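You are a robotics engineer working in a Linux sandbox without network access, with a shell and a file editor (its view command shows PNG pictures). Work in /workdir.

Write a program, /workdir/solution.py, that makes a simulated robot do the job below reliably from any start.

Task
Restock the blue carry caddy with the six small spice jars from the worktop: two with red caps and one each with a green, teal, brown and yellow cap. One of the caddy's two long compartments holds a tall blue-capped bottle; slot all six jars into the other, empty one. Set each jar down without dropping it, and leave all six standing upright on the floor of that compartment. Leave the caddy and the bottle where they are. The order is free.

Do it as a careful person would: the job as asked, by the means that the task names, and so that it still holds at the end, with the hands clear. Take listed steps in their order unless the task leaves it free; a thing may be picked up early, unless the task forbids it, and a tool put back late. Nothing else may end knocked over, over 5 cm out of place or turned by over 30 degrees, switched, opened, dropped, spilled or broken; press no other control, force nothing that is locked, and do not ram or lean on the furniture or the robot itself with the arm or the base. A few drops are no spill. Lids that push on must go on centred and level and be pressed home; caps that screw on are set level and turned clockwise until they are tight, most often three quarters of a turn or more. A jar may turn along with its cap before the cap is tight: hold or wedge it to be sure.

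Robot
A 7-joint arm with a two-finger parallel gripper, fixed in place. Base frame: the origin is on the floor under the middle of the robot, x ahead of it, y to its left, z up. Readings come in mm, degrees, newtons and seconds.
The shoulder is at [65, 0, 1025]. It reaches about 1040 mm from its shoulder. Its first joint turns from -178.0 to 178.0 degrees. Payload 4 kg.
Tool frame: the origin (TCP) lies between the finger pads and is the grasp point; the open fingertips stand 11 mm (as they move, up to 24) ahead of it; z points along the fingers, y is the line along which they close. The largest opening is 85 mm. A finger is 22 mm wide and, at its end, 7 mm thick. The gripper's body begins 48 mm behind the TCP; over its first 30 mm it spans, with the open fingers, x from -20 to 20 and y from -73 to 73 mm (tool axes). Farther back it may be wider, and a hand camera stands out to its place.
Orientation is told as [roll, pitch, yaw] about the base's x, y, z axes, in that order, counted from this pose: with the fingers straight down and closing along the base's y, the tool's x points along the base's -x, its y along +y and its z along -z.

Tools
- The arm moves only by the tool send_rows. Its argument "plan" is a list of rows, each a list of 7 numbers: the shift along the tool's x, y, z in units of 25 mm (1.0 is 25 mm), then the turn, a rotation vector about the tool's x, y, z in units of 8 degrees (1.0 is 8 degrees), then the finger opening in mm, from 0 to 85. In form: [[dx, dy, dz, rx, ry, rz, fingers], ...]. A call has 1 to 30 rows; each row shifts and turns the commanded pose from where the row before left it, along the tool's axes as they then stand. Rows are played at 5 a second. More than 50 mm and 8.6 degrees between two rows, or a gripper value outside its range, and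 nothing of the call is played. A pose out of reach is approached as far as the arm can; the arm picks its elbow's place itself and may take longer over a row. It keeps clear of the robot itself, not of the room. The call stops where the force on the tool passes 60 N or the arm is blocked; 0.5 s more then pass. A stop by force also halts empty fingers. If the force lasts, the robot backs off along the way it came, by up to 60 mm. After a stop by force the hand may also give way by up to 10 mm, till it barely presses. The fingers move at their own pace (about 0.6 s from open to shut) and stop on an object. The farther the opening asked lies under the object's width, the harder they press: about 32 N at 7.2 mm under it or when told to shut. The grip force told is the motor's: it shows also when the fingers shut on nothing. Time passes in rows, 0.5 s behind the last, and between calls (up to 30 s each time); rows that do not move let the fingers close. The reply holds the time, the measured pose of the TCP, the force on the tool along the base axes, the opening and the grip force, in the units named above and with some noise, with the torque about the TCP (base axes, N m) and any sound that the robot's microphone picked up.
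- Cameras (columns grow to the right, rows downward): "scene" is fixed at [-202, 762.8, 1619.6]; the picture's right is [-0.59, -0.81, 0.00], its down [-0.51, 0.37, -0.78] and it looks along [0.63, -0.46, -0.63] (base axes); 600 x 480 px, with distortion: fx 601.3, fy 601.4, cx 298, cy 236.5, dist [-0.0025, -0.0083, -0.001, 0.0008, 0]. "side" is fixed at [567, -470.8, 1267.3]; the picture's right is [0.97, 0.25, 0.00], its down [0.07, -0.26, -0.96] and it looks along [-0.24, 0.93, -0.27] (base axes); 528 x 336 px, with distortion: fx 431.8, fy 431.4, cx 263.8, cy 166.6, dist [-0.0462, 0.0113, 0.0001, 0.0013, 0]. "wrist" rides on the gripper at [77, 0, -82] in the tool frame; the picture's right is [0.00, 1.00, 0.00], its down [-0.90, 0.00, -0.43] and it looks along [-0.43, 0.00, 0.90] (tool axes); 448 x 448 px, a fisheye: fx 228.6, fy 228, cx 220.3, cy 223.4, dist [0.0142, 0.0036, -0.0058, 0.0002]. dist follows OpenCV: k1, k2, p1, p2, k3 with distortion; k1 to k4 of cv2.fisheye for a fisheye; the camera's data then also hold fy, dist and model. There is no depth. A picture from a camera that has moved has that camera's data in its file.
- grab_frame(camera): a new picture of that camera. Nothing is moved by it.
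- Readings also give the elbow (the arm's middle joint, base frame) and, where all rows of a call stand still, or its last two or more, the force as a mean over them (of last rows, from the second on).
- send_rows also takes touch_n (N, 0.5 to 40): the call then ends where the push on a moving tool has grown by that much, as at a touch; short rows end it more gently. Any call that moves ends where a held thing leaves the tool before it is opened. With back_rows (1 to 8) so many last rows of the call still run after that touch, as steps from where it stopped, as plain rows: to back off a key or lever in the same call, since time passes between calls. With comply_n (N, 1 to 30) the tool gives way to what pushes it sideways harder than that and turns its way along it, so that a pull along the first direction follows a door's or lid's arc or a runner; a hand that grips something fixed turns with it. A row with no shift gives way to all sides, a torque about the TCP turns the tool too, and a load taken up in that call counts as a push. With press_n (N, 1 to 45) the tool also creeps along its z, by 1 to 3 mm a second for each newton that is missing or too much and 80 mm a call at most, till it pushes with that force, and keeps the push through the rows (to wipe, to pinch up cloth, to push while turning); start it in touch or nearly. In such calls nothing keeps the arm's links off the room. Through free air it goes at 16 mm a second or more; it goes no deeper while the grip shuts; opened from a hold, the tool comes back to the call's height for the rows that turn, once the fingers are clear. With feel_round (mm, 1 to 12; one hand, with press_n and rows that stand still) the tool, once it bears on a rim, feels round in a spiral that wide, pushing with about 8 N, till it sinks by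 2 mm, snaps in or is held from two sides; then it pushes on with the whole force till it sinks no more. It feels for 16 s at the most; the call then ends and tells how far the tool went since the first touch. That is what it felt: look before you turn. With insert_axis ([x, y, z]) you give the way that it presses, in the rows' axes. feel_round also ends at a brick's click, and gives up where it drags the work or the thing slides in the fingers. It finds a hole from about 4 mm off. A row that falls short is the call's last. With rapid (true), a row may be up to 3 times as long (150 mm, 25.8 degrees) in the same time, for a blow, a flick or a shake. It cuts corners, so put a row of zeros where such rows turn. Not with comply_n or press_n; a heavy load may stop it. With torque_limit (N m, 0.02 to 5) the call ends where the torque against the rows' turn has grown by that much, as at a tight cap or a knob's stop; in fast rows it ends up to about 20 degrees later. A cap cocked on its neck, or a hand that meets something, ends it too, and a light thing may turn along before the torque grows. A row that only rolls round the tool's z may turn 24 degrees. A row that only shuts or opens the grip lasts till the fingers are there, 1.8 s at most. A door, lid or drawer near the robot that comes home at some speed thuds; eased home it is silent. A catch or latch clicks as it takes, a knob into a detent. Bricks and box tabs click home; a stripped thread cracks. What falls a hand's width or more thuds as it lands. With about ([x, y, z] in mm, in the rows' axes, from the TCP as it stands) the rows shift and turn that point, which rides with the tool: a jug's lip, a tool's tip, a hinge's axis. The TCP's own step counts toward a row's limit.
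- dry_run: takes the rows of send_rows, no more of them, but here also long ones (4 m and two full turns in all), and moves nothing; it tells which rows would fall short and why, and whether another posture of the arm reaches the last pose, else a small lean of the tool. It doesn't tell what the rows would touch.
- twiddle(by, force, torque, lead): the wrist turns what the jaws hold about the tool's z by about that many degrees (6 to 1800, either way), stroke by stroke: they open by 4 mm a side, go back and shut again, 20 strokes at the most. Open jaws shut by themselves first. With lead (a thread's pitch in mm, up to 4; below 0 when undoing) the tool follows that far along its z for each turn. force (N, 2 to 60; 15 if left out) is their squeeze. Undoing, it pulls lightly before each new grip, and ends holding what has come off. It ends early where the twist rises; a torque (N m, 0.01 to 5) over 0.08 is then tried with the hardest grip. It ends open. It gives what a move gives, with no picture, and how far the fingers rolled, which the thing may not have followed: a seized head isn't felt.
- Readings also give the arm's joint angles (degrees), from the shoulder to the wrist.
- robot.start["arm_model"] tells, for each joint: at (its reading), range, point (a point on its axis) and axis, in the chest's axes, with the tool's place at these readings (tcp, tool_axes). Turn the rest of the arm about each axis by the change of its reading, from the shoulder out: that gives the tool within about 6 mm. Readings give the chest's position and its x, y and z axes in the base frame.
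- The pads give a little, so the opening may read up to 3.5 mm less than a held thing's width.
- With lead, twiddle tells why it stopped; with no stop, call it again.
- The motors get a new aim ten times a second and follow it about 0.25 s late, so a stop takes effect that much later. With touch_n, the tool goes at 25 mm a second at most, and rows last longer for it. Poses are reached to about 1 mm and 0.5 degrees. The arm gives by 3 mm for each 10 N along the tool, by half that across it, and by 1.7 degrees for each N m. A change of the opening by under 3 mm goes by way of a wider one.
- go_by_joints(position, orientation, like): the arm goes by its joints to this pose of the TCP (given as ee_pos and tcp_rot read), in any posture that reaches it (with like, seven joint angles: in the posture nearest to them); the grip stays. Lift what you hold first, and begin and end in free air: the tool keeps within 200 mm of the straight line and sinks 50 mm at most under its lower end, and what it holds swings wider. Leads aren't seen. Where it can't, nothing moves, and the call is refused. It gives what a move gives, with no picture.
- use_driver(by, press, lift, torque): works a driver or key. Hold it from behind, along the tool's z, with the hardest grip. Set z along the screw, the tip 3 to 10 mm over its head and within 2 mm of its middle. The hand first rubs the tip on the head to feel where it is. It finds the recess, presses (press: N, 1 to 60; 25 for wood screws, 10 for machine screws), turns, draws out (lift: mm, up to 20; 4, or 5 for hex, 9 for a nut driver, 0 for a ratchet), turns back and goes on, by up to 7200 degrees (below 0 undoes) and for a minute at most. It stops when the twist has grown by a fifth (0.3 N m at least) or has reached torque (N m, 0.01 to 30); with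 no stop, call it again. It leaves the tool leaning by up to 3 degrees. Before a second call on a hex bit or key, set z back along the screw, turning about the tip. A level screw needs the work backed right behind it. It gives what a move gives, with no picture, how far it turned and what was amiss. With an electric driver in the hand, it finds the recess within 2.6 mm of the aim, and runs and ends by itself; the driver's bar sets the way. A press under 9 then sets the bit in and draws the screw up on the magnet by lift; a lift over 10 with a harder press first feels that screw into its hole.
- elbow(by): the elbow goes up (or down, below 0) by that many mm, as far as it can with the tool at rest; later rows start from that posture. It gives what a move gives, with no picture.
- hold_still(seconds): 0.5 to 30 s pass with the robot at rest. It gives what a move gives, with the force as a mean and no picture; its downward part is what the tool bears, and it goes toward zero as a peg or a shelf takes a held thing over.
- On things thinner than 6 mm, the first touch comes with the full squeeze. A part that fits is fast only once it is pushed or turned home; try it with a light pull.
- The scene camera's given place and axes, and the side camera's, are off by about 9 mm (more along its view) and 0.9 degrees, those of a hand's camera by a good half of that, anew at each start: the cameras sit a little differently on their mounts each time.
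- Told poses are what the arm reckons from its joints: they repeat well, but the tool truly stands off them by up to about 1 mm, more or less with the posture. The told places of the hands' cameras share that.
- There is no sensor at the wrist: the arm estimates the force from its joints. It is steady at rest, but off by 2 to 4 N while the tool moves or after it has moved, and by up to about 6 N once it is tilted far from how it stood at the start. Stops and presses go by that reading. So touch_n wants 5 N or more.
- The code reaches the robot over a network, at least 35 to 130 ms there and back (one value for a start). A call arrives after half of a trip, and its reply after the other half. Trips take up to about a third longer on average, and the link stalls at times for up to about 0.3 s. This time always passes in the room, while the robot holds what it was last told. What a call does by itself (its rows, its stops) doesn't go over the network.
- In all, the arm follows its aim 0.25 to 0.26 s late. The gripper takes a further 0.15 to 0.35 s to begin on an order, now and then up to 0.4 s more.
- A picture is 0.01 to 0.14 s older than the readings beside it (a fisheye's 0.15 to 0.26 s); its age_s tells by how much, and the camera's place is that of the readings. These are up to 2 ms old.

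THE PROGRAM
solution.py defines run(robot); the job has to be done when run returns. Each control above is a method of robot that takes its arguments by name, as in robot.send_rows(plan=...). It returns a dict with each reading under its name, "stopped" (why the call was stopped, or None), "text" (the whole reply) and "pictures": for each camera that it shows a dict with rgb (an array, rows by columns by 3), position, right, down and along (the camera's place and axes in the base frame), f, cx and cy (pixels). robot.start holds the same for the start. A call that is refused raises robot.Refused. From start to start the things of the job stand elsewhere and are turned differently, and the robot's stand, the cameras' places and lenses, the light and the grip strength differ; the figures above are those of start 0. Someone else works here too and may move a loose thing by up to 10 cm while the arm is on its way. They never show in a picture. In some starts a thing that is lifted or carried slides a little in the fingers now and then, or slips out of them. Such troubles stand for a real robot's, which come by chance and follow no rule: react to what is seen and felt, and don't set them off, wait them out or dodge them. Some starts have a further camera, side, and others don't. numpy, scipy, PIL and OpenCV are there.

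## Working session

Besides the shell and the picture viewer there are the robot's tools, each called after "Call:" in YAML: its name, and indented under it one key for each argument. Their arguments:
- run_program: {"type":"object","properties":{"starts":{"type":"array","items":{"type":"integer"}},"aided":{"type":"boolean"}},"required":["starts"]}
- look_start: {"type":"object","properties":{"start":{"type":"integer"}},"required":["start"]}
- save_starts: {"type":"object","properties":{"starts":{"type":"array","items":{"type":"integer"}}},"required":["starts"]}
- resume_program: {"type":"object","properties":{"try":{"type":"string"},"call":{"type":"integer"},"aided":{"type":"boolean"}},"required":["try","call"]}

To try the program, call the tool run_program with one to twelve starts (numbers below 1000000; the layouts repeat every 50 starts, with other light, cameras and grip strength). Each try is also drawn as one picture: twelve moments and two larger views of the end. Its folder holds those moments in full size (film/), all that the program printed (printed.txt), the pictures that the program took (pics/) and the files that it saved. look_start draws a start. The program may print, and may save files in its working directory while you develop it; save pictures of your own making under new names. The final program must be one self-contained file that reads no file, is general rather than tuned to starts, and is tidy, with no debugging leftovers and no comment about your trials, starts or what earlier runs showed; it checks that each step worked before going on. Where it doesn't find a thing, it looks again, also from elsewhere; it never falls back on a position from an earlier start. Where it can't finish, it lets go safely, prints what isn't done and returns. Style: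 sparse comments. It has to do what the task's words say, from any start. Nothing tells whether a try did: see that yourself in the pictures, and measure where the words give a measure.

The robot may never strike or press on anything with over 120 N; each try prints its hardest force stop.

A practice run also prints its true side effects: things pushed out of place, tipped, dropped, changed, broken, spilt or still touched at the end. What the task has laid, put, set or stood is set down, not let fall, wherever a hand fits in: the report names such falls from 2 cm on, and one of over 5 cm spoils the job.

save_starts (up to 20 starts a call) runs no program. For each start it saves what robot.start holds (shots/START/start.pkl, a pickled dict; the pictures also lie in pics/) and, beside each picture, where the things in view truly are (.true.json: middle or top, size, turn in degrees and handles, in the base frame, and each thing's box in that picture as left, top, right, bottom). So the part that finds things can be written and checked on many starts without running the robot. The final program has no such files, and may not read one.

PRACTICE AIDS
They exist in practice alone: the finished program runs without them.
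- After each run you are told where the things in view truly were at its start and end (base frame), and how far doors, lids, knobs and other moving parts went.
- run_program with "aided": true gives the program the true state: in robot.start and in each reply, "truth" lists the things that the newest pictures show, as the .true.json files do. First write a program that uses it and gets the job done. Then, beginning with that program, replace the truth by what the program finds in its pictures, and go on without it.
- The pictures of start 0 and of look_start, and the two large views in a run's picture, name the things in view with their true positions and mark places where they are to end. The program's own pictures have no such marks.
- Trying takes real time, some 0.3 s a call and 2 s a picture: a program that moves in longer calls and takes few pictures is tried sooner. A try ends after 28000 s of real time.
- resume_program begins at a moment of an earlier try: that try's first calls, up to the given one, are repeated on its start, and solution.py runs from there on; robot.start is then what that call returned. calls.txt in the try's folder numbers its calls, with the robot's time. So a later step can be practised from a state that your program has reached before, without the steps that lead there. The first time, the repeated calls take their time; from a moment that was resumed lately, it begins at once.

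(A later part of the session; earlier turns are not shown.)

```bash
cd /workdir && cat build.sh && wc -l src/*.py && cat src/a_head.py src/b_see.py
```

```text
#!/bin/sh
cd /workdir; cat src/[a-e]_*.py > core.py
if [ "$1" = final ]; then cp core.py solution.py; elif [ "$1" = inject ]; then cat core.py src/inject_tail.py src/dev_tail.py > solution.py; else cat core.py src/dev_tail.py > solution.py; fi
python3 -m py_compile solution.py
   98 src/a_head.py
  386 src/b_see.py
  154 src/c_plan.py
  100 src/d_arm.py
   30 src/dev_tail.py
  406 src/e_job.py
   86 src/inject_tail.py
 1260 total
"""Stand six spice jars in the empty compartment of the carry caddy.

Lengths are in mm and angles in degrees, in the robot's base frame unless noted.
"""
from dataclasses import dataclass, field
from functools import lru_cache

import cv2
import numpy as np
from scipy.ndimage import map_coordinates
from scipy.optimize import least_squares
from scipy.spatial.transform import Rotation

UP = np.array([0.0, 0.0, 1.0])
USUAL_WORKTOP = 910.0  # only seeds the measurement of the real height

CAPS = {"red": 2, "green": 1, "teal": 1, "brown": 1, "yellow": 1}
# hue, hue tolerance, least chroma
COLOURS = {"red": (0, 11, 30), "brown": (22, 11, 12), "yellow": (50, 16, 40),
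           "green": (132, 30, 12), "teal": (-174, 18, 18), "blue": (-138, 17, 10)}
JAR_H, JAR_R, CAP_H, CAP_R = 103.0, 21.5, 18.0, 19.5

# Caddy frame: u along the divider, v towards the empty compartment, z up from the worktop.
RIM = (180.0, 130.0, 30.0)  # half length, half width, corner radius
FLOOR = (160.0, 110.0, 18.0)
RIM_H, FLOOR_H, HANDLE_H, BOTTLE_H, DIVIDER = 115.0, 4.0, 211.0, 240.0, 6.0
SLOTS = [(121, 48), (60, 54), (-1, 38), (-88, 38), (-51, 77), (-126, 76)]

BASE, UPPER_ARM, FOREARM, WRIST_TO_TCP = np.array([60.0, 0.0, 1025.0]), 420.8, 314.4, 309.5
REACH = 900.0
GRIP_DEPTH = 10.0  # the gripped point lies this far ahead of the TCP
BODY_GRIP = 36.0  # a fallen jar is gripped this far from its top
WIDE, RELEASE = 58.0, 47.0


def unit(v):
    return v / np.linalg.norm(v, axis=-1, keepdims=True)


def turn(vector):
    return Rotation.from_rotvec(np.radians(vector)).as_matrix()


def heading(azimuth):
    return np.array([np.cos(np.radians(azimuth)), np.sin(np.radians(azimuth)), 0.0])


def azimuth_of(v):
    return np.degrees(np.arctan2(v[1], v[0]))


def wrap(angle):
    return (angle + 180) % 360 - 180


def apart(a, b):
    return np.hypot(a[0] - b[0], a[1] - b[1])


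def hand_axes(azimuth, lean):
    """Fingers leaning from straight down towards `azimuth`, with the camera uppermost."""
    c, s = np.cos(np.radians(lean)), np.sin(np.radians(lean))
    return turn(azimuth * UP) @ np.array([[c, 0, s], [0, -1, 0], [s, 0, -c]])


def tool_pose(reply):
    rpy = Rotation.from_euler("xyz", reply["tcp_rot"], degrees=True).as_matrix()
    return np.array(reply["ee_pos"], float), rpy @ np.diag([-1.0, 1.0, -1.0])


def slab(outline, half_width, step):
    """Points on a y-z outline drawn out along x."""
    corners = np.array(outline, float)
    edge = np.vstack([np.linspace(a, b, int(np.linalg.norm(b - a) / step) + 1, endpoint=False)
                      for a, b in zip(corners, np.roll(corners, -1, 0))])
    return np.array([[x, y, z] for y, z in edge for x in (-half_width, 0, half_width)])


@lru_cache(maxsize=None)
def hand_parts(opening):
    """Surface points of the hand's convex parts in the tool frame; the first seven show in its camera."""
    y = opening / 2
    swing = np.arcsin((y - 5.6) / 57.5)
    z = 57.5 * np.cos(swing) - 44
    ky, kz = 30.6 + 31.8 * np.cos(0.57 - swing), -83.5 + 31.8 * np.sin(0.57 - swing)
    finger = [slab([(y, z + 11), (y + 7.5, z + 11), (y + 8, z - 27), (y, z - 27)], 11, 4),
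              slab([(y + 2, z - 27), (y + 10, z - 25), (y + 28, z - 34), (y + 32, z - 40),
                    (ky + 6, kz), (ky, kz - 6), (ky - 6, kz), (y + 18, z - 42)], 13.5, 8),
              slab([(y + 2, z - 33), (y + 8, z - 27), (y + 14, z - 33), (20, -80), (7, -75)], 19.5, 8)]
    palm = slab([(-20, -62), (20, -62), (40, -85), (38, -105), (-38, -105), (-40, -85)], 16, 10)
    boxes = [slab([(-w, near), (w, near), (w, far), (-w, far)], half, 14) + [x, 0, 0]
             for x, half, w, near, far in ((-42, 13, 22, -83, -124), (81, 16, 15, -82, -115),
                                           (57, 23, 48, -135, -162))]
    wrist = np.array([r * heading(a) - d * UP for a in range(0, 360, 18)
                      for d, r in ((100, 38), (125, 38), (150, 39), (190, 40), (240, 42), (290, 48), (340, 48))])
    return finger + [part * [1, -1, 1] for part in finger] + [palm] + boxes + [wrist]


# ---------------------------------------------------------------- seeing

class View:
    """A picture with its geometry. `mount` holds the camera's shift and turn off its told place."""

    def __init__(self, picture, mount=None, reply=None):
        self.picture = picture
        self.mount = np.zeros(6) if mount is None else mount
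        rgb = picture["rgb"].astype(np.float32)
        self.free = np.zeros(rgb.shape[:2], np.uint8)
        self.free[3:-3, 3:-3] = 1
        if picture["model"] == "fisheye":
            rows, cols = np.indices(self.free.shape)
            self.free[np.hypot(cols - picture["cx"], rows - picture["cy"]) > 1.04 * picture["f"]] = 0
        if reply is not None:
            self.mask_hand(reply)
        rgb /= self.white(rgb[self.free > 0][::7])
        self.light = rgb.mean(2)
        self.chroma = rgb[..., 0] - (rgb[..., 1] + rgb[..., 2]) / 2 + 0.866j * (rgb[..., 1] - rgb[..., 2])
        self.masks = {}

    @staticmethod
    def white(pixels):
        white = np.ones(3, np.float32)
        pixels = pixels[(pixels.max(1) < 250) & (pixels.min(1) > 50)]
        for spread in (0.5, 0.25, 0.15):
            balanced = pixels / white
            grey = pixels[np.ptp(balanced, axis=1) < spread * balanced.max(1)]
            if len(grey) > 50:
                white = np.median(grey / grey.mean(1, keepdims=True), 0)
        return white

    def mask_hand(self, reply):
        position, axes = tool_pose(reply)
        hand = np.zeros_like(self.free)
        for part in hand_parts(round(reply["opening"]))[:7]:
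            pixels = self.project(position + part @ axes.T)
            cv2.fillConvexPoly(hand, cv2.convexHull(np.round(pixels).astype(np.int32)), 1)
        size = 9 if self.mount.any() else 25
        self.free[cv2.dilate(hand, np.ones((size, size), np.uint8)) > 0] = 0

    def frame(self):
        axes = np.array([self.picture[k] for k in ("right", "down", "along")], float)
        return self.picture["position"] + self.mount[:3] @ axes, turn(self.mount[3:]).T @ axes

    @property
    def eye(self):
        return self.frame()[0]

    def project(self, points):
        eye, axes = self.frame()
        x, y, z = np.moveaxis((points - eye) @ axes.T, -1, 0)
        p, k = self.picture, self.picture["dist"]
        if p["model"] == "fisheye":
            r = np.hypot(x, y) + 1e-9
            t = np.minimum(np.arctan2(r, z), 1.6)
            scale = t * (1 + k[0] * t**2 + k[1] * t**4 + k[2] * t**6 + k[3] * t**8) / r
            x, y = x * scale, y * scale
        else:
            x, y = (np.clip(c / np.maximum(z, 1e-3), -1.5, 1.5) for c in (x, y))
            r2 = x * x + y * y
            scale = 1 + r2 * (k[0] + r2 * (k[1] + r2 * k[4]))
            x, y = (x * scale + 2 * k[2] * x * y + k[3] * (r2 + 2 * x * x),
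                    y * scale + 2 * k[3] * x * y + k[2] * (r2 + 2 * y * y))
        return np.stack([p["f"] * x + p["cx"], p["fy"] * y + p["cy"]], -1)

    def sees(self, pixels):
        return sample(self.free, pixels, order=0) > 0

    def colour(self, name):
        if name not in self.masks:
            hue, tolerance, least = COLOURS[name]
            c = cv2.blur(self.chroma.real, (3, 3)) + 1j * cv2.blur(self.chroma.imag, (3, 3))
            off = np.abs(wrap(np.degrees(np.angle(c)) - hue))
            self.masks[name] = ((off < tolerance) & (np.abs(c) > np.maximum(least, 0.16 * self.light))
                                ).astype(np.float32)
        return self.masks[name]

    def edges(self, colour, points, tangents, outward, reach):
        """Where `colour` ends near each outline point: pixels, image normals, (visible, found)."""
        pixels = self.project(points)
        along = self.project(points + 0.1 * tangents) - pixels
        normals = unit(np.stack([along[:, 1], -along[:, 0]], 1) + 1e-12)
        normals *= np.where(((self.project(points + 0.1 * outward) - pixels) * normals).sum(1) < 0, -1, 1)[:, None]
        steps = np.arange(-reach - 2, reach + 2.01, 0.25)
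        line = pixels[:, None] + normals[:, None] * steps[:, None]
        c = sample(self.chroma, line) * np.exp(-1j * np.radians(COLOURS[colour][0]))
        likeness = np.maximum(c.real - 1.7 * np.abs(c.imag), 0)
        drop, steps = likeness[:, :-8] - likeness[:, 8:], steps[4:-4]
        near = np.abs(steps - steps[drop.argmax(1)][:, None]) < 2
        change = np.abs(c[:, :-8] - c[:, 8:]) * near
        weight = np.maximum(change - 0.6 * change.max(1, keepdims=True), 0) + 1e-9
        shift = (weight * steps).sum(1) / weight.sum(1)
        visible = self.sees(pixels) & self.sees(pixels + 2 * normals) & self.sees(pixels - 2 * normals)
        found = visible & (drop.max(1) > 0.35 * COLOURS[colour][2])
        return pixels + normals * shift[:, None], normals, visible, found


def sample(image, pixels, order=1):
    return map_coordinates(image, [pixels[..., 1], pixels[..., 0]], order=order)


def ring(axis, count):
    first = unit(np.cross(axis, [0.0, 0.0, 1.0] if abs(axis[2]) < 0.7 else [1.0, 0.0, 0.0]))
    angles = np.arange(count)[:, None] * 2 * np.pi / count
    return np.cos(angles) * first + np.sin(angles) * np.cross(axis, first)


def rounded_outline(size, step=10):
    """Points and outward normals of a rounded rectangle."""
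    a, b, r = size
    corners = np.array([[a - r, b - r, 0], [r - a, b - r, 0], [r - a, r - b, 0], [a - r, r - b, 0]])
    points, normals = [], []
    for i, corner in enumerate(corners):
        following = corners[(i + 1) % 4]
        side = np.linspace(corner, following, int(np.linalg.norm(following - corner) / step))
        for centre, angle in [(corner, t) for t in (18, 36, 54, 72)] + [(c, 90) for c in side]:
            normals.append(heading(90 * i + angle))
            points.append(centre + r * normals[-1])
    return np.array(points), np.array(normals)


@dataclass(eq=False)
class Jar:
    colour: str
    top: np.ndarray  # middle of the cap's top face
    axis: np.ndarray = field(default_factory=UP.copy)
    support: float = 0.0

    @property
    def origin(self):
        return self.top

    @property
    def standing(self):
        return self.axis[2] > 0.7

    def moved(self, shift, twist=(0.0, 0.0, 0.0)):
        return Jar(self.colour, self.top + shift, turn(twist) @ self.axis)

    def outline(self, eye):
        """Points of the cap's outline, where else each may show, their tangents and outward directions."""
        around = ring(self.axis, 48)
        side_shows = ((eye - self.top - CAP_R * around) * around).sum(1) > 0
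        steepness = unit(eye - self.top) @ self.axis
        upper, lower = around[side_shows != (steepness > 0)], around[side_shows]
        flank = around[side_shows != np.roll(side_shows, 1)].repeat(0 if self.standing else 4, 0)
        depths = np.resize([4, 7, 11, 14], len(flank))
        # the cap's edges are rounded, the upper one more so
        points = self.top + np.vstack([upper * (CAP_R - 1.0), lower * (CAP_R - 0.5) - CAP_H * self.axis,
                                       flank * CAP_R - np.outer(depths, self.axis)])
        others = points.copy()
        if steepness > 0.8:  # the side may be so dark that the colour ends at the top face
            others[len(upper):len(upper) + len(lower)] = self.top + lower * (CAP_R - 1.0)
        tangents = np.vstack([np.cross(self.axis, upper), np.cross(self.axis, lower), 0 * flank + self.axis])
        facing = 0.5 if steepness > 0 else 20.0
        return points, others, tangents, np.vstack([upper + facing * self.axis, lower - facing * self.axis, flank])

    def fill(self, view):
        """Share of the cap's outline that is filled with its colour."""
        points = self.outline(view.eye)[0]
        middle = self.top - CAP_H / 2 * self.axis
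        pixels = view.project(np.vstack([middle + k * (points - middle) for k in (0.35, 0.65, 0.85)]))
        seen = view.sees(pixels)
        return sample(view.colour(self.colour), pixels)[seen].mean() if seen.any() else 0.0


@dataclass(eq=False)
class Caddy:
    origin: np.ndarray
    axes: np.ndarray  # rows u, v, z
    support: float = 0.0
    colour = "blue"

    def local(self, points):
        return (points - self.origin) @ self.axes.T

    def world(self, points):
        return self.origin + np.asarray(points, float) @ self.axes

    def moved(self, shift, twist):
        return Caddy(self.origin + shift, self.axes @ turn(twist).T)

    def outline(self, eye):
        points, outward = rounded_outline(RIM)
        points += RIM_H * UP
        sight = self.local(eye) - points
        wall_hidden = (sight * (outward - 0.1 * UP)).sum(1) < 0
        share = -points[:, 1] / (sight[:, 1] + 1e-9)
        behind_handle = (share > 0) & (share < 1) & (points[:, 2] + share * sight[:, 2] < HANDLE_H + 10)
        shown = wall_hidden & ~behind_handle
        points, outward = points[shown], outward[shown] @ self.axes
        return self.world(points), self.world(points), np.cross(UP, outward), outward


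class Outline:
    """The edge points found for one thing in one view."""

    def __init__(self, view, thing, reach):
        points, others, tangents, outward = thing.outline(view.eye)
        pixels, normals, visible, found = view.edges(thing.colour, points, tangents, outward, reach)
        if (points != others).any():
            second = view.edges(thing.colour, others, tangents, outward, reach)[0]
            better = (np.linalg.norm(second - view.project(others), axis=1)
                      < np.linalg.norm(pixels - view.project(points), axis=1))[:, None]
            points, pixels = np.where(better, others, points), np.where(better, second, pixels)
        self.view, self.origin, self.visible = view, thing.origin, int(visible.sum())
        self.offsets, self.pixels, self.normals = points[found] - thing.origin, pixels[found], normals[found]

    def errors(self, shift=0.0, twist=(0.0, 0.0, 0.0)):
        points = self.origin + shift + self.offsets @ turn(twist).T
        return ((self.view.project(points) - self.pixels) * self.normals).sum(1)


def support(view, thing):
    """Share of the visible outline that lies on an edge of the thing's colour, and its count of points."""
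    outline = Outline(view, thing, 2)
    return (np.abs(outline.errors()) < 1.1).sum() / max(outline.visible, 16), outline.visible


def fit(views, thing, shifts, twists=(), reaches=(6, 3, 2)):
    """Slide the thing along `shifts` and turn it about `twists` until its outline meets the edges."""
    shifts, twists = np.reshape(shifts, (-1, 3)), np.reshape(twists, (-1, 3))
    n = len(shifts)
    for reach in reaches:
        outlines = [Outline(view, thing, reach) for view in views]

        def errors(x):
            return np.concatenate([o.errors(x[:n] @ shifts, x[n:] @ twists) for o in outlines] + [0.03 * x])

        x = least_squares(errors, np.zeros(n + len(twists)), loss="cauchy", f_scale=reach / 4, max_nfev=20).x
        thing = thing.moved(x[:n] @ shifts, x[n:] @ twists)
    thing.support = max(support(view, thing)[0] for view in views)
    return thing


LEVEL = np.eye(3)[:2]


def plan_grid(centre, half, step, height):
    xs = np.arange(-half, half + step / 2, step)
    x, y = np.meshgrid(centre[0] + xs, centre[1] + xs)
    return np.stack([x, y, np.full_like(x, height)], -1)


def disc(radius):
    xs = np.arange(-int(radius), int(radius) + 1)
    inside = (np.hypot(*np.meshgrid(xs, xs)) <= radius).astype(np.float32)
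    return inside / inside.sum()


def colour_peaks(view, centre, half, height, colours):
    """Cap-sized patches of each colour in a level square."""
    step = 3.0
    grid = plan_grid(centre, half, step, height)
    pixels = view.project(grid)
    seen = view.sees(pixels)
    for colour in colours:
        patch = sample(view.colour(colour), pixels) * seen
        score = cv2.filter2D(patch, -1, disc(17 / step)) - 0.5 * cv2.filter2D(patch, -1, disc(36 / step))
        for _ in range(6):
            row, col = np.unravel_index(score.argmax(), score.shape)
            if score[row, col] < 0.3:
                break
            yield colour, grid[row, col]
            cv2.circle(score, (int(col), int(row)), int(30 / step), 0, -1)


def standing_jars(view, height, centre, half, colours=CAPS):
    """Caps that show as level discs of the right size with their tops at `height`."""
    jars = []
    for colour, point in colour_peaks(view, centre, half, height - CAP_H / 2, colours):
        jar = fit([view], Jar(colour, point + CAP_H / 2 * UP), LEVEL)
        if jar.support > 0.55 and jar.fill(view) > 0.5 and all(apart(jar.top, j.top) > 25 for j in jars):
            jars.append(jar)
    return jars


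def lying_jars(views, worktop, colours):
    """Caps on their sides that several views agree on, each with its worth."""
    peaks = [(view, *peak) for view in views for peak in colour_peaks(view, view.eye, 450, worktop + JAR_R, colours)]
    groups = [[(view, p) for view, c, p in peaks if c == colour and apart(p, point) < 14] for _, colour, point in peaks]
    tried = []
    for (_, colour, _), group in sorted(zip(peaks, groups), key=lambda pair: -len(pair[1])):
        point = np.mean([p for _, p in group], 0)
        if len(group) > 1 and apart(point, BASE) < REACH and all(apart(point, p) > 25 for p in tried):
            tried.append(point)
            near = sorted((view for view, _ in group), key=lambda view: np.linalg.norm(view.eye - point))[:5]
            jars = [fit(near, Jar(colour, point + CAP_H / 2 * heading(yaw), heading(yaw)), LEVEL, UP)
                    for yaw in range(0, 360, 30)]
            worths = [sum(support(view, jar)[0] - 0.45 for view in near) / max(len(near), 3) for jar in jars]
            yield max(worths), jars[int(np.argmax(worths))]


def confirmed(view, jar):
    """Whether a close view shows a cap here, at the distance that its size calls for."""
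    if jar.support < 0.55 or jar.fill(view) < 0.3:
        return False
    freed = fit([view], jar, np.eye(3), reaches=(3,))
    return np.linalg.norm(freed.top - jar.top) < 0.09 * np.linalg.norm(view.eye - jar.top)


def agreed(views, sightings):
    """The standing jars that several views agree on, each with its worth."""
    for jar in sightings:
        same = [j for j in sightings if j.colour == jar.colour and apart(j.top, jar.top) < 22]
        if len(same) > 1:
            shown = sum(support(view, jar)[1] > 40 for view in views)
            yield (sum(j.support - 0.5 for j in same) / max(shown, len(same)),
                   Jar(jar.colour, np.mean([j.top for j in same], 0)))


def likeliest(candidates, least):
    """The best candidates within reach, no more of a colour than the job has."""
    jars = []
    for worth, jar in sorted(candidates, key=lambda pair: -pair[0]):
        if (worth > least and apart(jar.top, BASE) < REACH and all(apart(jar.top, j.top) > 35 for j in jars)
                and sum(j.colour == jar.colour for j in jars) < CAPS[jar.colour]):
            jars.append(jar)
    return jars


def missing_colours(jars):
    return [colour for colour, count in CAPS.items() for _ in range(count - sum(j.colour == colour for j in jars))]


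def rough_caddy(views, worktop):
    """The rim-sized rectangle that is most surely blue in all views, or None."""
    step = 8.0
    grid = plan_grid((0, 0), 1200, step, worktop + RIM_H)
    votes = np.zeros(grid.shape[:2], np.float32)
    for view in views:
        pixels = view.project(grid)
        votes += view.sees(pixels) * (1.5 * sample(view.colour("blue"), pixels) - 0.5) / len(views)
    patch = plan_grid((0, 0), 28 * step, step, 0)
    best = (0.2, None)
    for yaw in range(0, 180, 5):
        axes = turn(yaw * UP).T
        inside = (np.abs(patch @ axes.T)[..., :2] <= RIM[:2]).all(-1).astype(np.float32)
        score = cv2.filter2D(votes, -1, inside / inside.sum(), borderType=cv2.BORDER_CONSTANT)
        if score.max() > best[0]:
            best = score.max(), Caddy(grid.reshape(-1, 3)[score.argmax()] - RIM_H * UP, axes)
    return best[1]


def face_empty_side(caddy, views):
    """Turn the caddy's frame so that v points away from the bottle, whose glass shows grey amid the blue."""
    spots = np.array([[u, v, z] for u in range(-120, 121, 8) for v in range(35, 90, 8) for z in (130, 170)])
    glass = []
    for side in (1, -1):
        points = caddy.world(spots * [1, side, 1])
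        grey = []
        for view in views:
            pixels = view.project(points)
            sight = points - view.eye
            at_rim = caddy.local(view.eye + sight * ((caddy.origin[2] + RIM_H - view.eye[2]) / sight[:, 2])[:, None])
            valid = view.sees(pixels) & (outside(at_rim, RIM) < -15) & (at_rim[:, 1] * side > 0)
            grey.extend(1 - sample(view.colour("blue"), pixels)[valid])
        glass.append(np.sum(grey) / (len(grey) + 50))
    u, v, _ = caddy.axes
    v = v if glass[0] < glass[1] else -v
    return Caddy(caddy.origin, np.array([u if u @ (caddy.origin - BASE) > 0 else -u, v, UP]), caddy.support)


def calibrate(views, mount, jars, caddy):
    """Adjust the camera's mount, the worktop's height and all places together; returns jars and caddy."""
    things = jars + [caddy]
    for reach in (7, 4, 2):
        outlines = [(i, Outline(view, thing, reach)) for view in views for i, thing in enumerate(things)]
        outlines = [(i, o) for i, o in outlines if len(o.pixels) > max(0.6 * o.visible, 20)]

        def motion(x, i):
            return np.array([x[8 + 2 * i], x[9 + 2 * i], x[6]]), x[7] * UP * (i == len(jars))

        def errors(x):
            mount[:] = x[:6]
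            priors = x * np.r_[[0.15] * 3, [1.5] * 3, [0.01] * (len(x) - 6)]
            return np.concatenate([o.errors(*motion(x, i)) for i, o in outlines] + [priors])

        x = least_squares(errors, np.r_[mount, np.zeros(2 + 2 * len(things))],
                          loss="cauchy", f_scale=reach / 4, max_nfev=25).x
        mount[:] = x[:6]
        things = [thing.moved(*motion(x, i)) for i, thing in enumerate(things)]
    return things[:-1], things[-1]
```

```bash
cd /workdir && cat src/c_plan.py src/d_arm.py
```

```text
# ---------------------------------------------------------------- planning

CARRY = 145.0  # height of a carried jar's foot over the worktop
LEANS = range(0, 50, 5)
RIGHTING_LEANS = (-60, -45, -35, 50, 60, 75)  # below zero the camera is lowermost
AMPLE = 10.0  # more clearance than this earns nothing


def wrist_of(position, axes):
    return position - WRIST_TO_TCP * axes[:, 2] - BASE


def posture(position, axes):
    """Shoulder, elbow and wrist bend with the elbow up, and the hand's turn away from the arm's plane."""
    wrist = wrist_of(position, axes)
    span = np.clip(np.linalg.norm(wrist), 120, UPPER_ARM + FOREARM)
    shoulder = (np.arctan2(np.hypot(*wrist[:2]), wrist[2])
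                - np.arccos(min(1, (UPPER_ARM**2 + span**2 - FOREARM**2) / (2 * UPPER_ARM * span))))
    elbow = np.arccos(min(1, (span**2 - UPPER_ARM**2 - FOREARM**2) / (2 * UPPER_ARM * FOREARM)))
    forearm = heading(azimuth_of(wrist)) * np.sin(shoulder + elbow) + UP * np.cos(shoulder + elbow)
    twist = wrap(azimuth_of(axes[:, 1]) + 90 - azimuth_of(wrist))
    return *np.degrees([shoulder, elbow, np.arccos(forearm @ axes[:, 2])]), twist


def strain(position, axes):
    """Zero for a comfortable pose, infinite out of reach. Near upright the upper arm's joints swing wildly."""
    shoulder, elbow, bend, twist = posture(position, axes)
    if not (20 < elbow < 138 and 15 < bend < 112 and abs(twist) < 135):
        return np.inf
    return max(0, 12 - shoulder) + 0.1 * max(0, 30 - elbow) + 0.02 * max(0, abs(twist) - 80)


def grip_pose(top, azimuth, lean):
    axes = hand_axes(azimuth, lean)
    return top - CAP_H / 2 * UP - GRIP_DEPTH * axes[:, 2], axes


def lying_grip_pose(jar, lean):
    """The grip on a fallen jar that holds it upright once the hand leans by `lean`."""
    side = np.sign(lean)
    axes = hand_axes(azimuth_of(side * jar.axis), lean - 90 * side)
    return jar.top - BODY_GRIP * jar.axis - GRIP_DEPTH * axes[:, 2], axes


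def beyond(sideways, above):
    """Signed distance to a solid, from the signed distances to its side and its top."""
    return np.hypot(np.maximum(sideways, 0), np.maximum(above, 0)) + np.minimum(np.maximum(sideways, above), 0)


def outside(points, size):
    return beyond(np.abs(points[..., 0]) - size[0] + size[2], np.abs(points[..., 1]) - size[1] + size[2]) - size[2]


def caddy_gap(caddy, points):
    p = caddy.local(points)
    u, v, z = np.abs(p[:, 0]), p[:, 1], p[:, 2]
    inner = outside(p, FLOOR) - 14 * np.clip(z / RIM_H, 0, 1)
    wall = beyond(np.maximum(-inner, outside(p, RIM)), z - RIM_H - 1)
    divider = beyond(np.maximum(np.abs(v) - DIVIDER, u - RIM[0]),
                     np.maximum(z - HANDLE_H, 0.63 * (z - HANDLE_H) + 0.78 * (u - 102)))
    bottle = beyond(np.maximum(np.abs(v + 60) - 40, u - 150), z - BOTTLE_H)
    return min(wall.min(), divider.min(), bottle.min())


def jar_gap(jar, points):
    offsets = points - jar.top
    along = offsets @ jar.axis
    radial = np.linalg.norm(offsets - np.outer(along, jar.axis), axis=1)
    cap = beyond(radial - CAP_R, np.maximum(along, -along - JAR_H))
    return min(cap.min(), beyond(radial - JAR_R, np.maximum(along + 23, -along - JAR_H)).min())


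@lru_cache(maxsize=None)
def hand_points(opening):
    return np.vstack(hand_parts(opening))


def gap_around(points, caddy, jars):
    low = points[points[:, 2] < caddy.origin[2] + JAR_H + 40]
    gaps = [jar_gap(jar, low) for jar in jars if len(low) and apart(jar.top, low.mean(0)) < 260]
    return min([caddy_gap(caddy, points)] + gaps)


def clearance(position, axes, opening, caddy, jars):
    return gap_around(position + hand_points(opening) @ axes.T, caddy, jars)


def grip_worth(position, axes, opening, caddy, jars):
    """How well a grip and the lift straight up from it suit the hand and the arm; -inf if not at all."""
    cost = max(strain(position, axes), strain(position + CARRY * UP, axes))
    gap = clearance(position, axes, opening, caddy, jars) if cost < 25 else 0
    return min(gap, AMPLE) + 0.02 * min(gap, 30) - 0.4 * cost if gap > 2 else -np.inf


def best_grips(top, opening, caddy, jars, leans=LEANS):
    """For each lean that works, the worth and azimuth of the best way to hold a standing jar."""
    outward = azimuth_of(top - BASE)
    grips = {lean: max((grip_worth(*grip_pose(top, outward + off, lean), opening, caddy, jars) - 0.002 * abs(off),
                        outward + off) for off in np.arange(-120, 121, 7.5)) for lean in leans}
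    return {lean: grip for lean, grip in grips.items() if np.isfinite(grip[0])}


def footprint(jar):
    """Centres of jar-wide discs that cover what a jar stands or lies on."""
    return [jar.top] if jar.standing else [jar.top - depth * jar.axis for depth in (10, 38, 66, 94)]


def room_at(spot, others):
    """Gap between a jar at `spot` (u, v) and the compartment's walls or the jars at `others`."""
    gaps = [-outside(np.array(spot), FLOOR), spot[1] - DIVIDER] + [apart(spot, o) - JAR_R for o in others]
    return min(gaps) - JAR_R


def open_slots(taken):
    slots = list(SLOTS)
    for spot in taken:
        if slots:
            slots.remove(min(slots, key=lambda slot: apart(slot, spot)))
    return slots


def spots_to_try(placed, blocked):
    """Places for the next jar: the planned slots, then small shifts of them, then any gap."""
    slots, taken = open_slots(placed), placed + blocked
    for i, (u, v) in enumerate(slots):
        if room_at((u, v), taken) > 6:
            yield u, v
        shifted = [(u + du, v + dv) for du in range(-15, 16, 3) for dv in range(-15, 16, 3)]
        best = max(shifted, key=lambda s: min(room_at(s, taken + slots[i + 1:]), AMPLE) - 0.05 * apart(s, (u, v)))
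        if room_at(best, taken) > 4:
            yield best
    grid = [(u, v) for u in range(-130, 131, 10) for v in range(35, 86, 10)]
    yield from sorted((s for s in grid if room_at(s, taken) > 3), key=lambda s: -room_at(s, taken))[:25]


def swing(start, end):
    """Poses from one to the other with the wrist going round the robot and the hand turning evenly."""
    (p0, a0), (p1, a1) = start, end
    w0, w1 = wrist_of(p0, a0), wrist_of(p1, a1)
    round_by = wrap(azimuth_of(w1) - azimuth_of(w0))
    yaw = round_by + posture(p1, a1)[3] - posture(p0, a0)[3]
    rest = Rotation.from_matrix(a0.T @ turn(-yaw * UP) @ a1).as_rotvec(degrees=True)

    def pose(t):
        axes = turn(t * yaw * UP) @ a0 @ turn(t * rest)
        wrist = (heading(azimuth_of(w0) + t * round_by) * ((1 - t) * np.hypot(*w0[:2]) + t * np.hypot(*w1[:2]))
                 + UP * ((1 - t) * w0[2] + t * w1[2]))
        position = BASE + wrist + WRIST_TO_TCP * axes[:, 2]
        position[2] = (1 - t) * p0[2] + t * p1[2]
        return position, axes

    return [pose(t) for t in np.linspace(0, 1, 13)[1:]]


# ---------------------------------------------------------------- moving

class Trouble(Exception):
    """A step did not work out."""


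class FellShort(Trouble):
    """The arm could not follow a path."""


class Arm:
    def __init__(self, robot):
        self.robot, self.reply = robot, robot.start
        self.opening = 85.0
        self.mount = np.zeros(6)

    @property
    def pose(self):
        return tool_pose(self.reply)

    @property
    def holding(self):
        return self.opening == 0 and 2 * CAP_R - 4 < self.reply["opening"] < 2 * JAR_R + 3

    def call(self, control, **arguments):
        try:
            return getattr(self.robot, control)(**arguments)
        except self.robot.Refused as refusal:
            raise Trouble(f"{control} was refused: {refusal}") from None

    def rows(self, poses, step, ease):
        poses = [self.pose] + list(poses)
        points = np.array([p for p, _ in poses])
        turns = [Rotation.from_matrix(a.T @ b).as_rotvec(degrees=True) for (_, a), (_, b) in zip(poses, poses[1:])]
        lengths = np.maximum(np.linalg.norm(np.diff(points, axis=0), axis=1) / step,
                             np.linalg.norm(turns, axis=1) / 7.5) + 1e-6
        marks = np.r_[0, np.cumsum(lengths)]
        count = int(marks[-1]) + (4 if ease else 1)
        speed = np.minimum(np.minimum(np.arange(count) + 1, count - np.arange(count)), 3 if ease else 1)
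        position, axes = poses[0]
        rows = []
        for mark in np.cumsum(speed) / speed.sum() * marks[-1]:
            i = min(np.searchsorted(marks, mark) - 1, len(turns) - 1)
            t = (mark - marks[i]) / lengths[i]
            next_position, next_axes = points[i] + t * (points[i + 1] - points[i]), poses[i][1] @ turn(t * turns[i])
            rotation = Rotation.from_matrix(axes.T @ next_axes).as_rotvec(degrees=True)
            rows.append([*((next_position - position) @ axes / 25).tolist(), *(rotation / 8).tolist(), self.opening])
            position, axes = next_position, next_axes
        return rows

    def play(self, rows, **options):
        for i in range(0, len(rows), 30):
            self.reply = self.call("send_rows", plan=rows[i:i + 30], **options)
            if self.reply["stopped"] or "out of reach" in self.reply["text"]:
                return False
        return True

    def still(self, count):
        return [[0.0] * 6 + [self.opening]] * count

    def near(self, pose, distance=5.0, angle=2.0):
        position, axes = self.pose
        return (np.linalg.norm(position - pose[0]) < distance
                and np.degrees(Rotation.from_matrix(axes.T @ pose[1]).magnitude()) < angle)

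    def follow(self, poses, step=36.0):
        """Go through the poses and come to rest."""
        self.play(self.rows(poses, step, True) + self.still(2))
        if self.reply["stopped"]:
            raise Trouble(self.reply["stopped"])
        if not self.near(poses[-1]):
            raise FellShort("the arm fell short")

    def feel(self, pose, step, force):
        """Go straight to the pose; False if something is touched on the way."""
        return self.play(self.rows([pose], step, False), touch_n=force)

    def rise(self, height):
        position, axes = self.pose
        if position[2] < height:
            self.play(self.rows([(np.r_[position[:2], height], axes)], 25.0, True))

    def fingers(self, opening):
        self.opening = float(opening)
        self.play(self.still(1))

    def by_joints(self, pose):
        """Reach a pose high in free air with the elbow up and the joints unwound."""
        shoulder, elbow, bend, twist = posture(*pose)
        like = [azimuth_of(wrist_of(*pose)), shoulder, 0, elbow, 0, bend, twist]
        rpy = Rotation.from_matrix(pose[1] @ np.diag([-1.0, 1.0, -1.0])).as_euler("xyz", degrees=True)
        self.reply = self.call("go_by_joints", position=pose[0].tolist(), orientation=rpy.tolist(),
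                               like=[float(a) for a in like])
        self.play(self.still(1))

    def look(self):
        picture = self.call("grab_frame", camera="wrist")["pictures"]["wrist"]
        return View(picture, self.mount, self.reply)
```

```bash
cd /workdir && cat src/e_job.py; cat src/dev_tail.py
```

```text
# ---------------------------------------------------------------- the job

ROUNDS = 12  # surveys before the job is given up
# azimuth off the jars' middle, hand twist, lean, radius
LOOKOUTS = [(8, 55, 20, 460), (8, 80, 20, 540), (-8, -55, 20, 460), (-8, -80, 20, 540), (0, 0, 0, 430),
            (25, 0, 20, 560), (-10, 0, 25, 580), (-35, 0, 10, 480), (-70, 0, 10, 480)]


class Job:
    def __init__(self, robot):
        self.arm = Arm(robot)
        self.worktop = USUAL_WORKTOP
        self.caddy = None
        self.loose, self.placed = [], []
        self.load = None  # the held jar, in the tool frame
        self.middle = None  # azimuth of the loose jars
        self.vacated = []  # where jars were taken from the worktop

    def others(self, jar=None):
        return [j for j in self.loose + self.placed if j is not jar]

    def spot_of(self, point):
        return tuple(self.caddy.local(point)[:2])

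    def in_caddy(self, jar):
        return outside(self.caddy.local(jar.top), RIM) < 0

    def stowed(self, jar):
        return jar.standing and room_at(self.spot_of(jar.top), []) > -5

    # getting about

    def lookout(self, azimuth, twist=0, lean=10, radius=480, height=300):
        position = BASE * [1, 1, 0] + radius * heading(azimuth) + (self.worktop + height) * UP
        return position, hand_axes(azimuth + twist, lean)

    def over(self, point, twist=0):
        radius = np.clip(apart(point, BASE) - 20, 530, 610)
        return self.lookout(azimuth_of(point - BASE), twist, 25 + abs(twist) / 6, radius, 335)

    def beside(self, point, twist):
        radius = np.clip(apart(point, BASE), 420, 620)
        return self.lookout(azimuth_of(point - BASE), twist, 10, radius, 285)

    def room(self, pose):
        position, axes = pose
        points = hand_points(RELEASE if self.load else WIDE)
        if self.load:
            points = np.vstack([points, self.load.top - JAR_H * self.load.axis + JAR_R * ring(self.load.axis, 12)])
        return gap_around(position + points @ axes.T, self.caddy, self.others())

    def route(self, pose):
        """The swing to a pose above the things, arching over whatever is in the way."""
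        path = swing(self.arm.pose, pose)
        if self.caddy is None:
            return path
        lifts = [min(1, (i + 1) / 2, (len(path) - 1 - i) / 2) * UP for i in range(len(path))]
        routes = [[(p + arch * lift, a) for (p, a), lift in zip(path, lifts)] for arch in (0, 25, 50, 80, 120)]
        gaps = [min(AMPLE, *map(self.room, route[:-1])) for route in routes]
        if max(gaps) < 0:
            raise FellShort("there is no free way")
        return routes[int(np.argmax(gaps))]

    def travel(self, pose):
        speed = 30.0 if self.load else 42.0
        try:
            self.arm.follow(self.route(pose), speed)
        except FellShort:
            self.unwind()
            self.arm.follow(self.route(pose), speed)

    def unwind(self):
        """Go up, and then by the joints into an easy posture."""
        position, axes = self.arm.pose
        self.arm.rise(self.worktop + (350 if self.load else 300))
        lean = min(np.degrees(np.arccos(-axes[2, 2])), 45) if self.load else 15
        azimuth = np.clip(azimuth_of(position - BASE), 30, 60)
        self.arm.by_joints(self.lookout(azimuth, 0, lean, 440 + 4 * lean, 350 if self.load else 320))

    def view_from(self, pose):
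        self.travel(pose)
        return self.arm.look()

    # finding things

    def find_caddy(self):
        """The caddy, and the views taken for it."""
        guess, views = self.caddy, []
        if guess is None:
            guess = rough_caddy([View(self.arm.robot.start["pictures"]["scene"])], self.worktop)
            self.unwind()
            views.append(self.arm.look())
            for azimuth in (0, 70, -45, -90):
                guess = rough_caddy(views, self.worktop) or guess
                if guess:
                    break
                views.append(self.view_from(self.lookout(azimuth, height=330)))
            else:
                raise Trouble("the caddy was not found")
        above = []
        for twist in (-35, 35, 0, -70, 70):
            above.append(self.view_from(self.over(guess.origin, twist)))
            guess = rough_caddy(above + views * (len(above) < 2), self.worktop) or guess
            if len(above) > 1:
                caddy = fit(above, guess, LEVEL, UP, (12, 6, 3))
                if caddy.support > 0.2:
                    return self.turned_like_known(caddy) if self.caddy else face_empty_side(caddy, above), views + above
        raise Trouble("the caddy was not found")

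    def turned_like_known(self, caddy):
        return Caddy(caddy.origin, caddy.axes * np.sign((caddy.axes * self.caddy.axes).sum(1))[:, None], caddy.support)

    def find_jars(self, views, caddy, fewest):
        """Look from ever more places, `fewest` at least, until all jars are found beyond doubt."""
        def sight(view):
            return standing_jars(view, self.worktop + JAR_H, view.eye, 450)

        def look(pose):
            views.append(self.view_from(pose))
            sightings.extend(sight(views[-1]))

        sightings = [jar for view in views for jar in sight(view)]
        if self.middle is None:
            clear = [jar.top for jar in sightings if jar.support > 0.85 and apart(jar.top, BASE) < REACH]
            self.middle = azimuth_of(np.mean(clear + [caddy.world([0, 350, 0])], 0) - BASE)
        poses = [self.over(caddy.origin)] * bool(self.placed)
        poses += [self.lookout(self.middle + off, twist, lean, radius, 290) for off, twist, lean, radius in LOOKOUTS]
        for count, pose in enumerate(poses, 1):
            look(pose)
            sure = likeliest(agreed(views, sightings), 0.28)
            missing = missing_colours(sure)
            if count >= fewest and not missing:
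                return sure

        leads = [(jar.support - 0.65, jar) for jar in sightings if jar.colour in missing]
        leads += lying_jars(views, self.worktop, set(missing))
        visited = list(sure)
        for _, lead in sorted(leads, key=lambda pair: -pair[0]):
            if (len(visited) < len(sure) + len(missing) + 2 and apart(lead.top, BASE) < REACH
                    and all(apart(lead.top, jar.top) > 35 for jar in visited)):
                visited.append(lead)
                look(self.beside(lead.top, -60))
                look(self.beside(lead.top, 60))
        return likeliest([*agreed(views, sightings), *lying_jars(views, self.worktop, set(missing))], 0.22)

    def survey(self):
        """Find the caddy and the jars afresh; the first time, calibrate the hand camera on them."""
        first = self.caddy is None
        caddy, views = self.find_caddy()
        if not first:
            self.caddy = caddy
        jars = self.find_jars(views, caddy, 4 if first else 1)
        if first:
            jars, self.caddy = calibrate(views, self.arm.mount, jars, caddy)
            self.worktop = self.caddy.origin[2]
        jars = [fit(views, jar.moved(FLOOR_H * UP), LEVEL) if self.in_caddy(jar) else jar for jar in jars]
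        self.placed = [jar for jar in jars if self.stowed(jar)]
        self.loose = [jar for jar in jars if not self.stowed(jar)]

    def track(self, view, jar):
        """Update a jar's place from a view; False if it does not show there or nearby."""
        found = fit([view], jar, LEVEL, () if jar.standing else UP, (6, 3, 2) if jar.standing else (12, 6, 3, 2))
        if not confirmed(view, found):
            nearby = standing_jars(view, jar.top[2], jar.top, 140, [jar.colour]) if jar.standing else []
            nearby = [j for j in nearby if j.support > 0.75 and confirmed(view, j)
                      and all(apart(j.top, other.top) > 30 for other in self.others(jar))]
            if not nearby:
                return False
            found = max(nearby, key=lambda j: j.support)
        jar.top, jar.axis = found.top, found.axis
        return True

    def caddy_moved(self, view):
        """Check the caddy's place in a view, and follow it with its jars if it has changed."""
        seen = fit([view], self.caddy, LEVEL, UP)
        if seen.support < 0.5:
            guess = rough_caddy([view], self.worktop) or seen
            seen = self.turned_like_known(fit([view], guess, LEVEL, UP, (24, 12, 6, 3, 2)))
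        corners = np.array([[-150, 60, 0], [150, 60, 0]])
        shift = np.linalg.norm(seen.world(corners) - self.caddy.world(corners), axis=1).max()
        if shift < 6 or seen.support < max(0.5, support(view, self.caddy)[0] + 0.25) or support(view, seen)[1] < 40:
            return False
        for jar in self.placed:
            jar.top = seen.world(self.caddy.local(jar.top))
        self.caddy = seen
        return True

    def load_slid(self, view):
        """Check that the jar is still held, and follow it if it has slid in the fingers."""
        if not self.arm.holding:
            raise Trouble(f"the {self.load.colour} jar has slipped out")
        position, axes = self.arm.pose
        view = View(view.picture, view.mount)
        jar = Jar(self.load.colour, position + axes @ self.load.top, axes @ self.load.axis)
        for sideways, down in ((0, 0), (0, 9), (0, 18), (8, 0), (-8, 0)):
            seed = jar.moved(sideways * np.cross(axes[:, 1], jar.axis) - down * jar.axis)
            seen = fit([view], seed, np.eye(3), reaches=(12, 6, 3, 2))
            if seen.support > 0.6 and seen.fill(view) > 0.4:
                shift = (seen.top - jar.top) @ axes * [1, 0, 1]
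                if np.linalg.norm(shift) < 4.5:
                    return False
                self.load.top = self.load.top + shift
                return True
        return False

    # handling jars

    def take(self, jar, grip):
        """Home in on a jar, grip it at the pose `grip()` and lift it; False if it has moved, to plan anew."""
        arm, planned = self.arm, jar.top
        position, axes = grip()
        arm.opening = WIDE
        view = self.view_from((position + CARRY * UP, axes))
        if not self.track(view, jar):
            view = self.view_from(self.beside(jar.top, 60))
            if not self.track(view, jar):
                raise Trouble(f"the {jar.colour} jar is not in sight")
            self.travel((position + CARRY * UP, axes))
        for other in self.others(jar):
            if apart(other.top, jar.top) < 220 and support(view, other)[1] > 36:
                self.track(view, other)
        position, axes = grip()
        if apart(planned, jar.top) > 15 or clearance(position, axes, WIDE, self.caddy, self.others(jar)) < 1:
            return False

        if jar.standing:
            arm.follow([(position + 45 * UP, axes)])
        elif not arm.feel((position + 45 * UP, axes), 5.0, 9.0):
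            raise Trouble("the hand met something")
        view, planned = arm.look(), jar.top
        if not (self.track(view, jar) or jar.fill(view) > 0.6) or apart(planned, jar.top) > 10:
            raise Trouble(f"the {jar.colour} jar has moved")
        position, axes = grip()
        arm.play(arm.rows([(position + 35 * UP, axes)], 10.0, False))
        if not arm.feel((position, axes), 5.0, 9.0) and not arm.near((position, axes), 3):
            raise Trouble("the fingers met something")
        arm.fingers(0)
        if not arm.holding:
            arm.fingers(WIDE)
            raise Trouble(f"the grip missed the {jar.colour} jar")
        position, axes = arm.pose
        self.load = Jar(jar.colour, (jar.top - position) @ axes * [1, 0, 1], jar.axis @ axes)
        self.loose.remove(jar)
        if jar.standing and not self.in_caddy(jar):
            self.vacated.append(jar.top)
        arm.follow([(position + CARRY * UP, axes)], 25.0)
        return True

    def carrying(self, top, axes):
        """The pose that holds the jar at carrying height over its place."""
        return top * [1, 1, 0] + (self.worktop + CARRY + JAR_H) * UP - axes @ self.load.top, axes

    def set_down(self, top, axes):
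        """Lower the jar until it bears on the ground under `top`, let go and rise; returns the jar."""
        arm = self.arm
        arm.feel((top - axes @ self.load.top + 30 * UP, axes), 5.0, 9.0)
        for _ in range(3):
            before = arm.pose[0]
            touched = not arm.feel((top - axes @ self.load.top - 10 * UP, axes), 2.5, 6.0)
            if not arm.holding or (arm.pose[0] + axes @ self.load.top - top)[2] > 4:
                self.load_slid(arm.look())
            if touched and (arm.pose[0] + axes @ self.load.top - top)[2] < 6:
                jar, self.load = Jar(self.load.colour, top), None
                arm.fingers(RELEASE if arm.reply["opening"] < 41 else RELEASE + 5)
                arm.rise(arm.pose[0][2] + CARRY - FLOOR_H)
                return jar
            arm.rise(min(before[2], arm.pose[0][2]) + 8)
        raise Trouble(f"the {self.load.colour} jar did not come to stand")

    def parking(self, lean, below, jars):
        """The best free place on the worktop for a jar held `below` its top: worth, place and azimuth."""
        options = [(-np.inf, None, None)]
        for top in self.vacated:
            if gap_around(np.array([top - 10 * UP, top - 80 * UP]), self.caddy, jars) > JAR_R + 15:
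                grips = best_grips(top - (below - CAP_H / 2) * UP, RELEASE, self.caddy, jars, [lean])
                options += [(worth, top, azimuth) for worth, azimuth in grips.values()]
        return max(options, key=lambda option: option[0])

    def park(self):
        """Stand the held jar on the worktop."""
        lean = np.degrees(np.arctan2(self.load.axis[0], -self.load.axis[2]))
        _, top, azimuth = self.parking(lean, (self.load.top - GRIP_DEPTH * UP) @ self.load.axis, self.others())
        if top is None:
            raise Trouble("there is no place to stand the jar")
        axes = hand_axes(azimuth, lean)
        self.vacated = [place for place in self.vacated if place is not top]
        self.travel(self.carrying(top, axes))
        self.loose.append(self.set_down(top, axes))

    def stand_up(self, jar):
        """Stand a fallen jar on the worktop; False if it can't be gripped."""
        others = self.others(jar)
        worth, lean = max((min(grip_worth(*lying_grip_pose(jar, lean), WIDE, self.caddy, others),
                               self.parking(lean, BODY_GRIP, others)[0]) - 0.02 * abs(lean), lean)
                          for lean in RIGHTING_LEANS)
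        if not np.isfinite(worth):
            return False
        if self.take(jar, lambda: lying_grip_pose(jar, lean)):
            self.park()
        return True

    def choose(self):
        """The next jar with its hand azimuth and lean, and its place in the caddy; None if there is none."""
        jars = [jar for jar in self.loose if jar.standing]
        picks = [best_grips(jar.top, WIDE, self.caddy, self.others(jar)) for jar in jars]
        blocked = [self.spot_of(point) for jar in self.loose for point in footprint(jar)]
        best = None
        for spot in spots_to_try([self.spot_of(jar.top) for jar in self.placed], blocked) if any(picks) else ():
            puts = best_grips(self.caddy.world([*spot, FLOOR_H + JAR_H]), RELEASE, self.caddy, self.others())
            for jar, pick in zip(jars, picks):
                for lean in pick.keys() & puts.keys():
                    worth = min(pick[lean][0], puts[lean][0])
                    score = worth + 0.1 * puts[lean][0] + 0.005 * apart(jar.top, BASE) - 0.01 * lean
                    if best is None or score > best[0]:
                        best = score, worth, jar, pick[lean][1], lean, spot
            if best and best[1] > 4:
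                break
        return best and best[2:]

    def put(self, spot, lean):
        """Carry the jar to its place in the caddy, looking before the rim and again over the place."""
        arm, checked = self.arm, False
        for _ in range(5):
            top = self.caddy.world([*spot, FLOOR_H + JAR_H])
            grips = best_grips(top, RELEASE, self.caddy, self.others(), [lean])
            if not grips:
                raise Trouble("there is no room for the hand in the caddy")
            pose = self.carrying(top, hand_axes(grips[lean][1], lean))
            if checked:
                self.travel(pose)
            else:
                short = [step for step in self.route(pose) if outside(self.caddy.local(step[0]), RIM) > 40]
                if short:
                    self.travel(short[-1])
            view = arm.look()
            if not (self.load_slid(view) | self.caddy_moved(view)) and checked:
                jar = self.set_down(top, pose[1])
                self.placed.append(jar)
                if not (self.track(arm.look(), jar) and self.stowed(jar)):
                    raise Trouble(f"the {jar.colour} jar is not seen standing in its place")
                return
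            checked = True
        raise Trouble("the jar or the caddy keeps moving")

    def step(self):
        """Deal with one jar; False if none can be dealt with."""
        if any(self.stand_up(jar) for jar in list(self.loose) if not jar.standing):
            return True
        choice = self.choose()
        if choice:
            jar, azimuth, lean, spot = choice
            if self.take(jar, lambda: grip_pose(jar.top, azimuth, lean)):
                self.put(spot, lean)
        return bool(choice)

    def clear_hand(self):
        """Get the hand empty and above the things."""
        arm = self.arm
        if not arm.holding:
            self.load = None
        arm.rise(self.worktop + CARRY + JAR_H + 10)
        if self.load:
            self.park()
        arm.fingers(WIDE)

    def let_go(self):
        """Last resort: lower a jar that is still held until it touches, and open there."""
        arm = self.arm
        if arm.holding:
            position, axes = arm.pose
            if not arm.feel((np.r_[position[:2], self.worktop + JAR_R], axes), 2.5, 6.0):
                arm.fingers(RELEASE)
        arm.rise(self.worktop + 300)

    def work(self):
        idle = 0
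        for _ in range(ROUNDS):
            try:
                if self.caddy:
                    self.clear_hand()
                self.survey()
                if not missing_colours(self.placed):
                    return True
                steps = 0
                while self.loose and steps < 20 and self.step():
                    steps += 1
                idle = 0 if steps else idle + 1
                if idle == 2:
                    break
            except Trouble as trouble:
                print(f"{trouble}; looking again")
        return False


def run(robot):
    job = Job(robot)
    if job.work():
        print("All six jars stand in the caddy.")
        return
    try:
        job.let_go()
    except Trouble as trouble:
        print(trouble)
    missing = missing_colours(job.placed)
    print(f"Not done: the jars with these caps are not in the caddy: {', '.join(missing)}." if missing
          else "All six jars were set in the caddy, but the last look did not confirm it.")


_run = run


class _Rec:
    def __init__(self, robot):
        self.r, self.start, self.Refused, self.log = robot, robot.start, robot.Refused, [("start", {}, robot.start)]

    def __getattr__(self, name):
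        def call(**kw):
            out = getattr(self.r, name)(**kw)
            self.log.append((name, kw, out))
            if name != "grab_frame":
                odd = [l for l in out["text"].split("\n") if l.split(":")[0] not in out and not l.startswith("joints allow")]
                if odd:
                    with open("odd.txt", "a") as f:
                        print(len(self.log) - 1, name, out["ee_pos"], out["opening"], odd, file=f)
            return out
        return call


def run(robot):
    import pickle, traceback
    rec = _Rec(robot)
    try:
        _run(rec)
    except Exception:
        print("CRASH", traceback.format_exc())
    pickle.dump(rec.log, open("log.pkl", "wb"))
```

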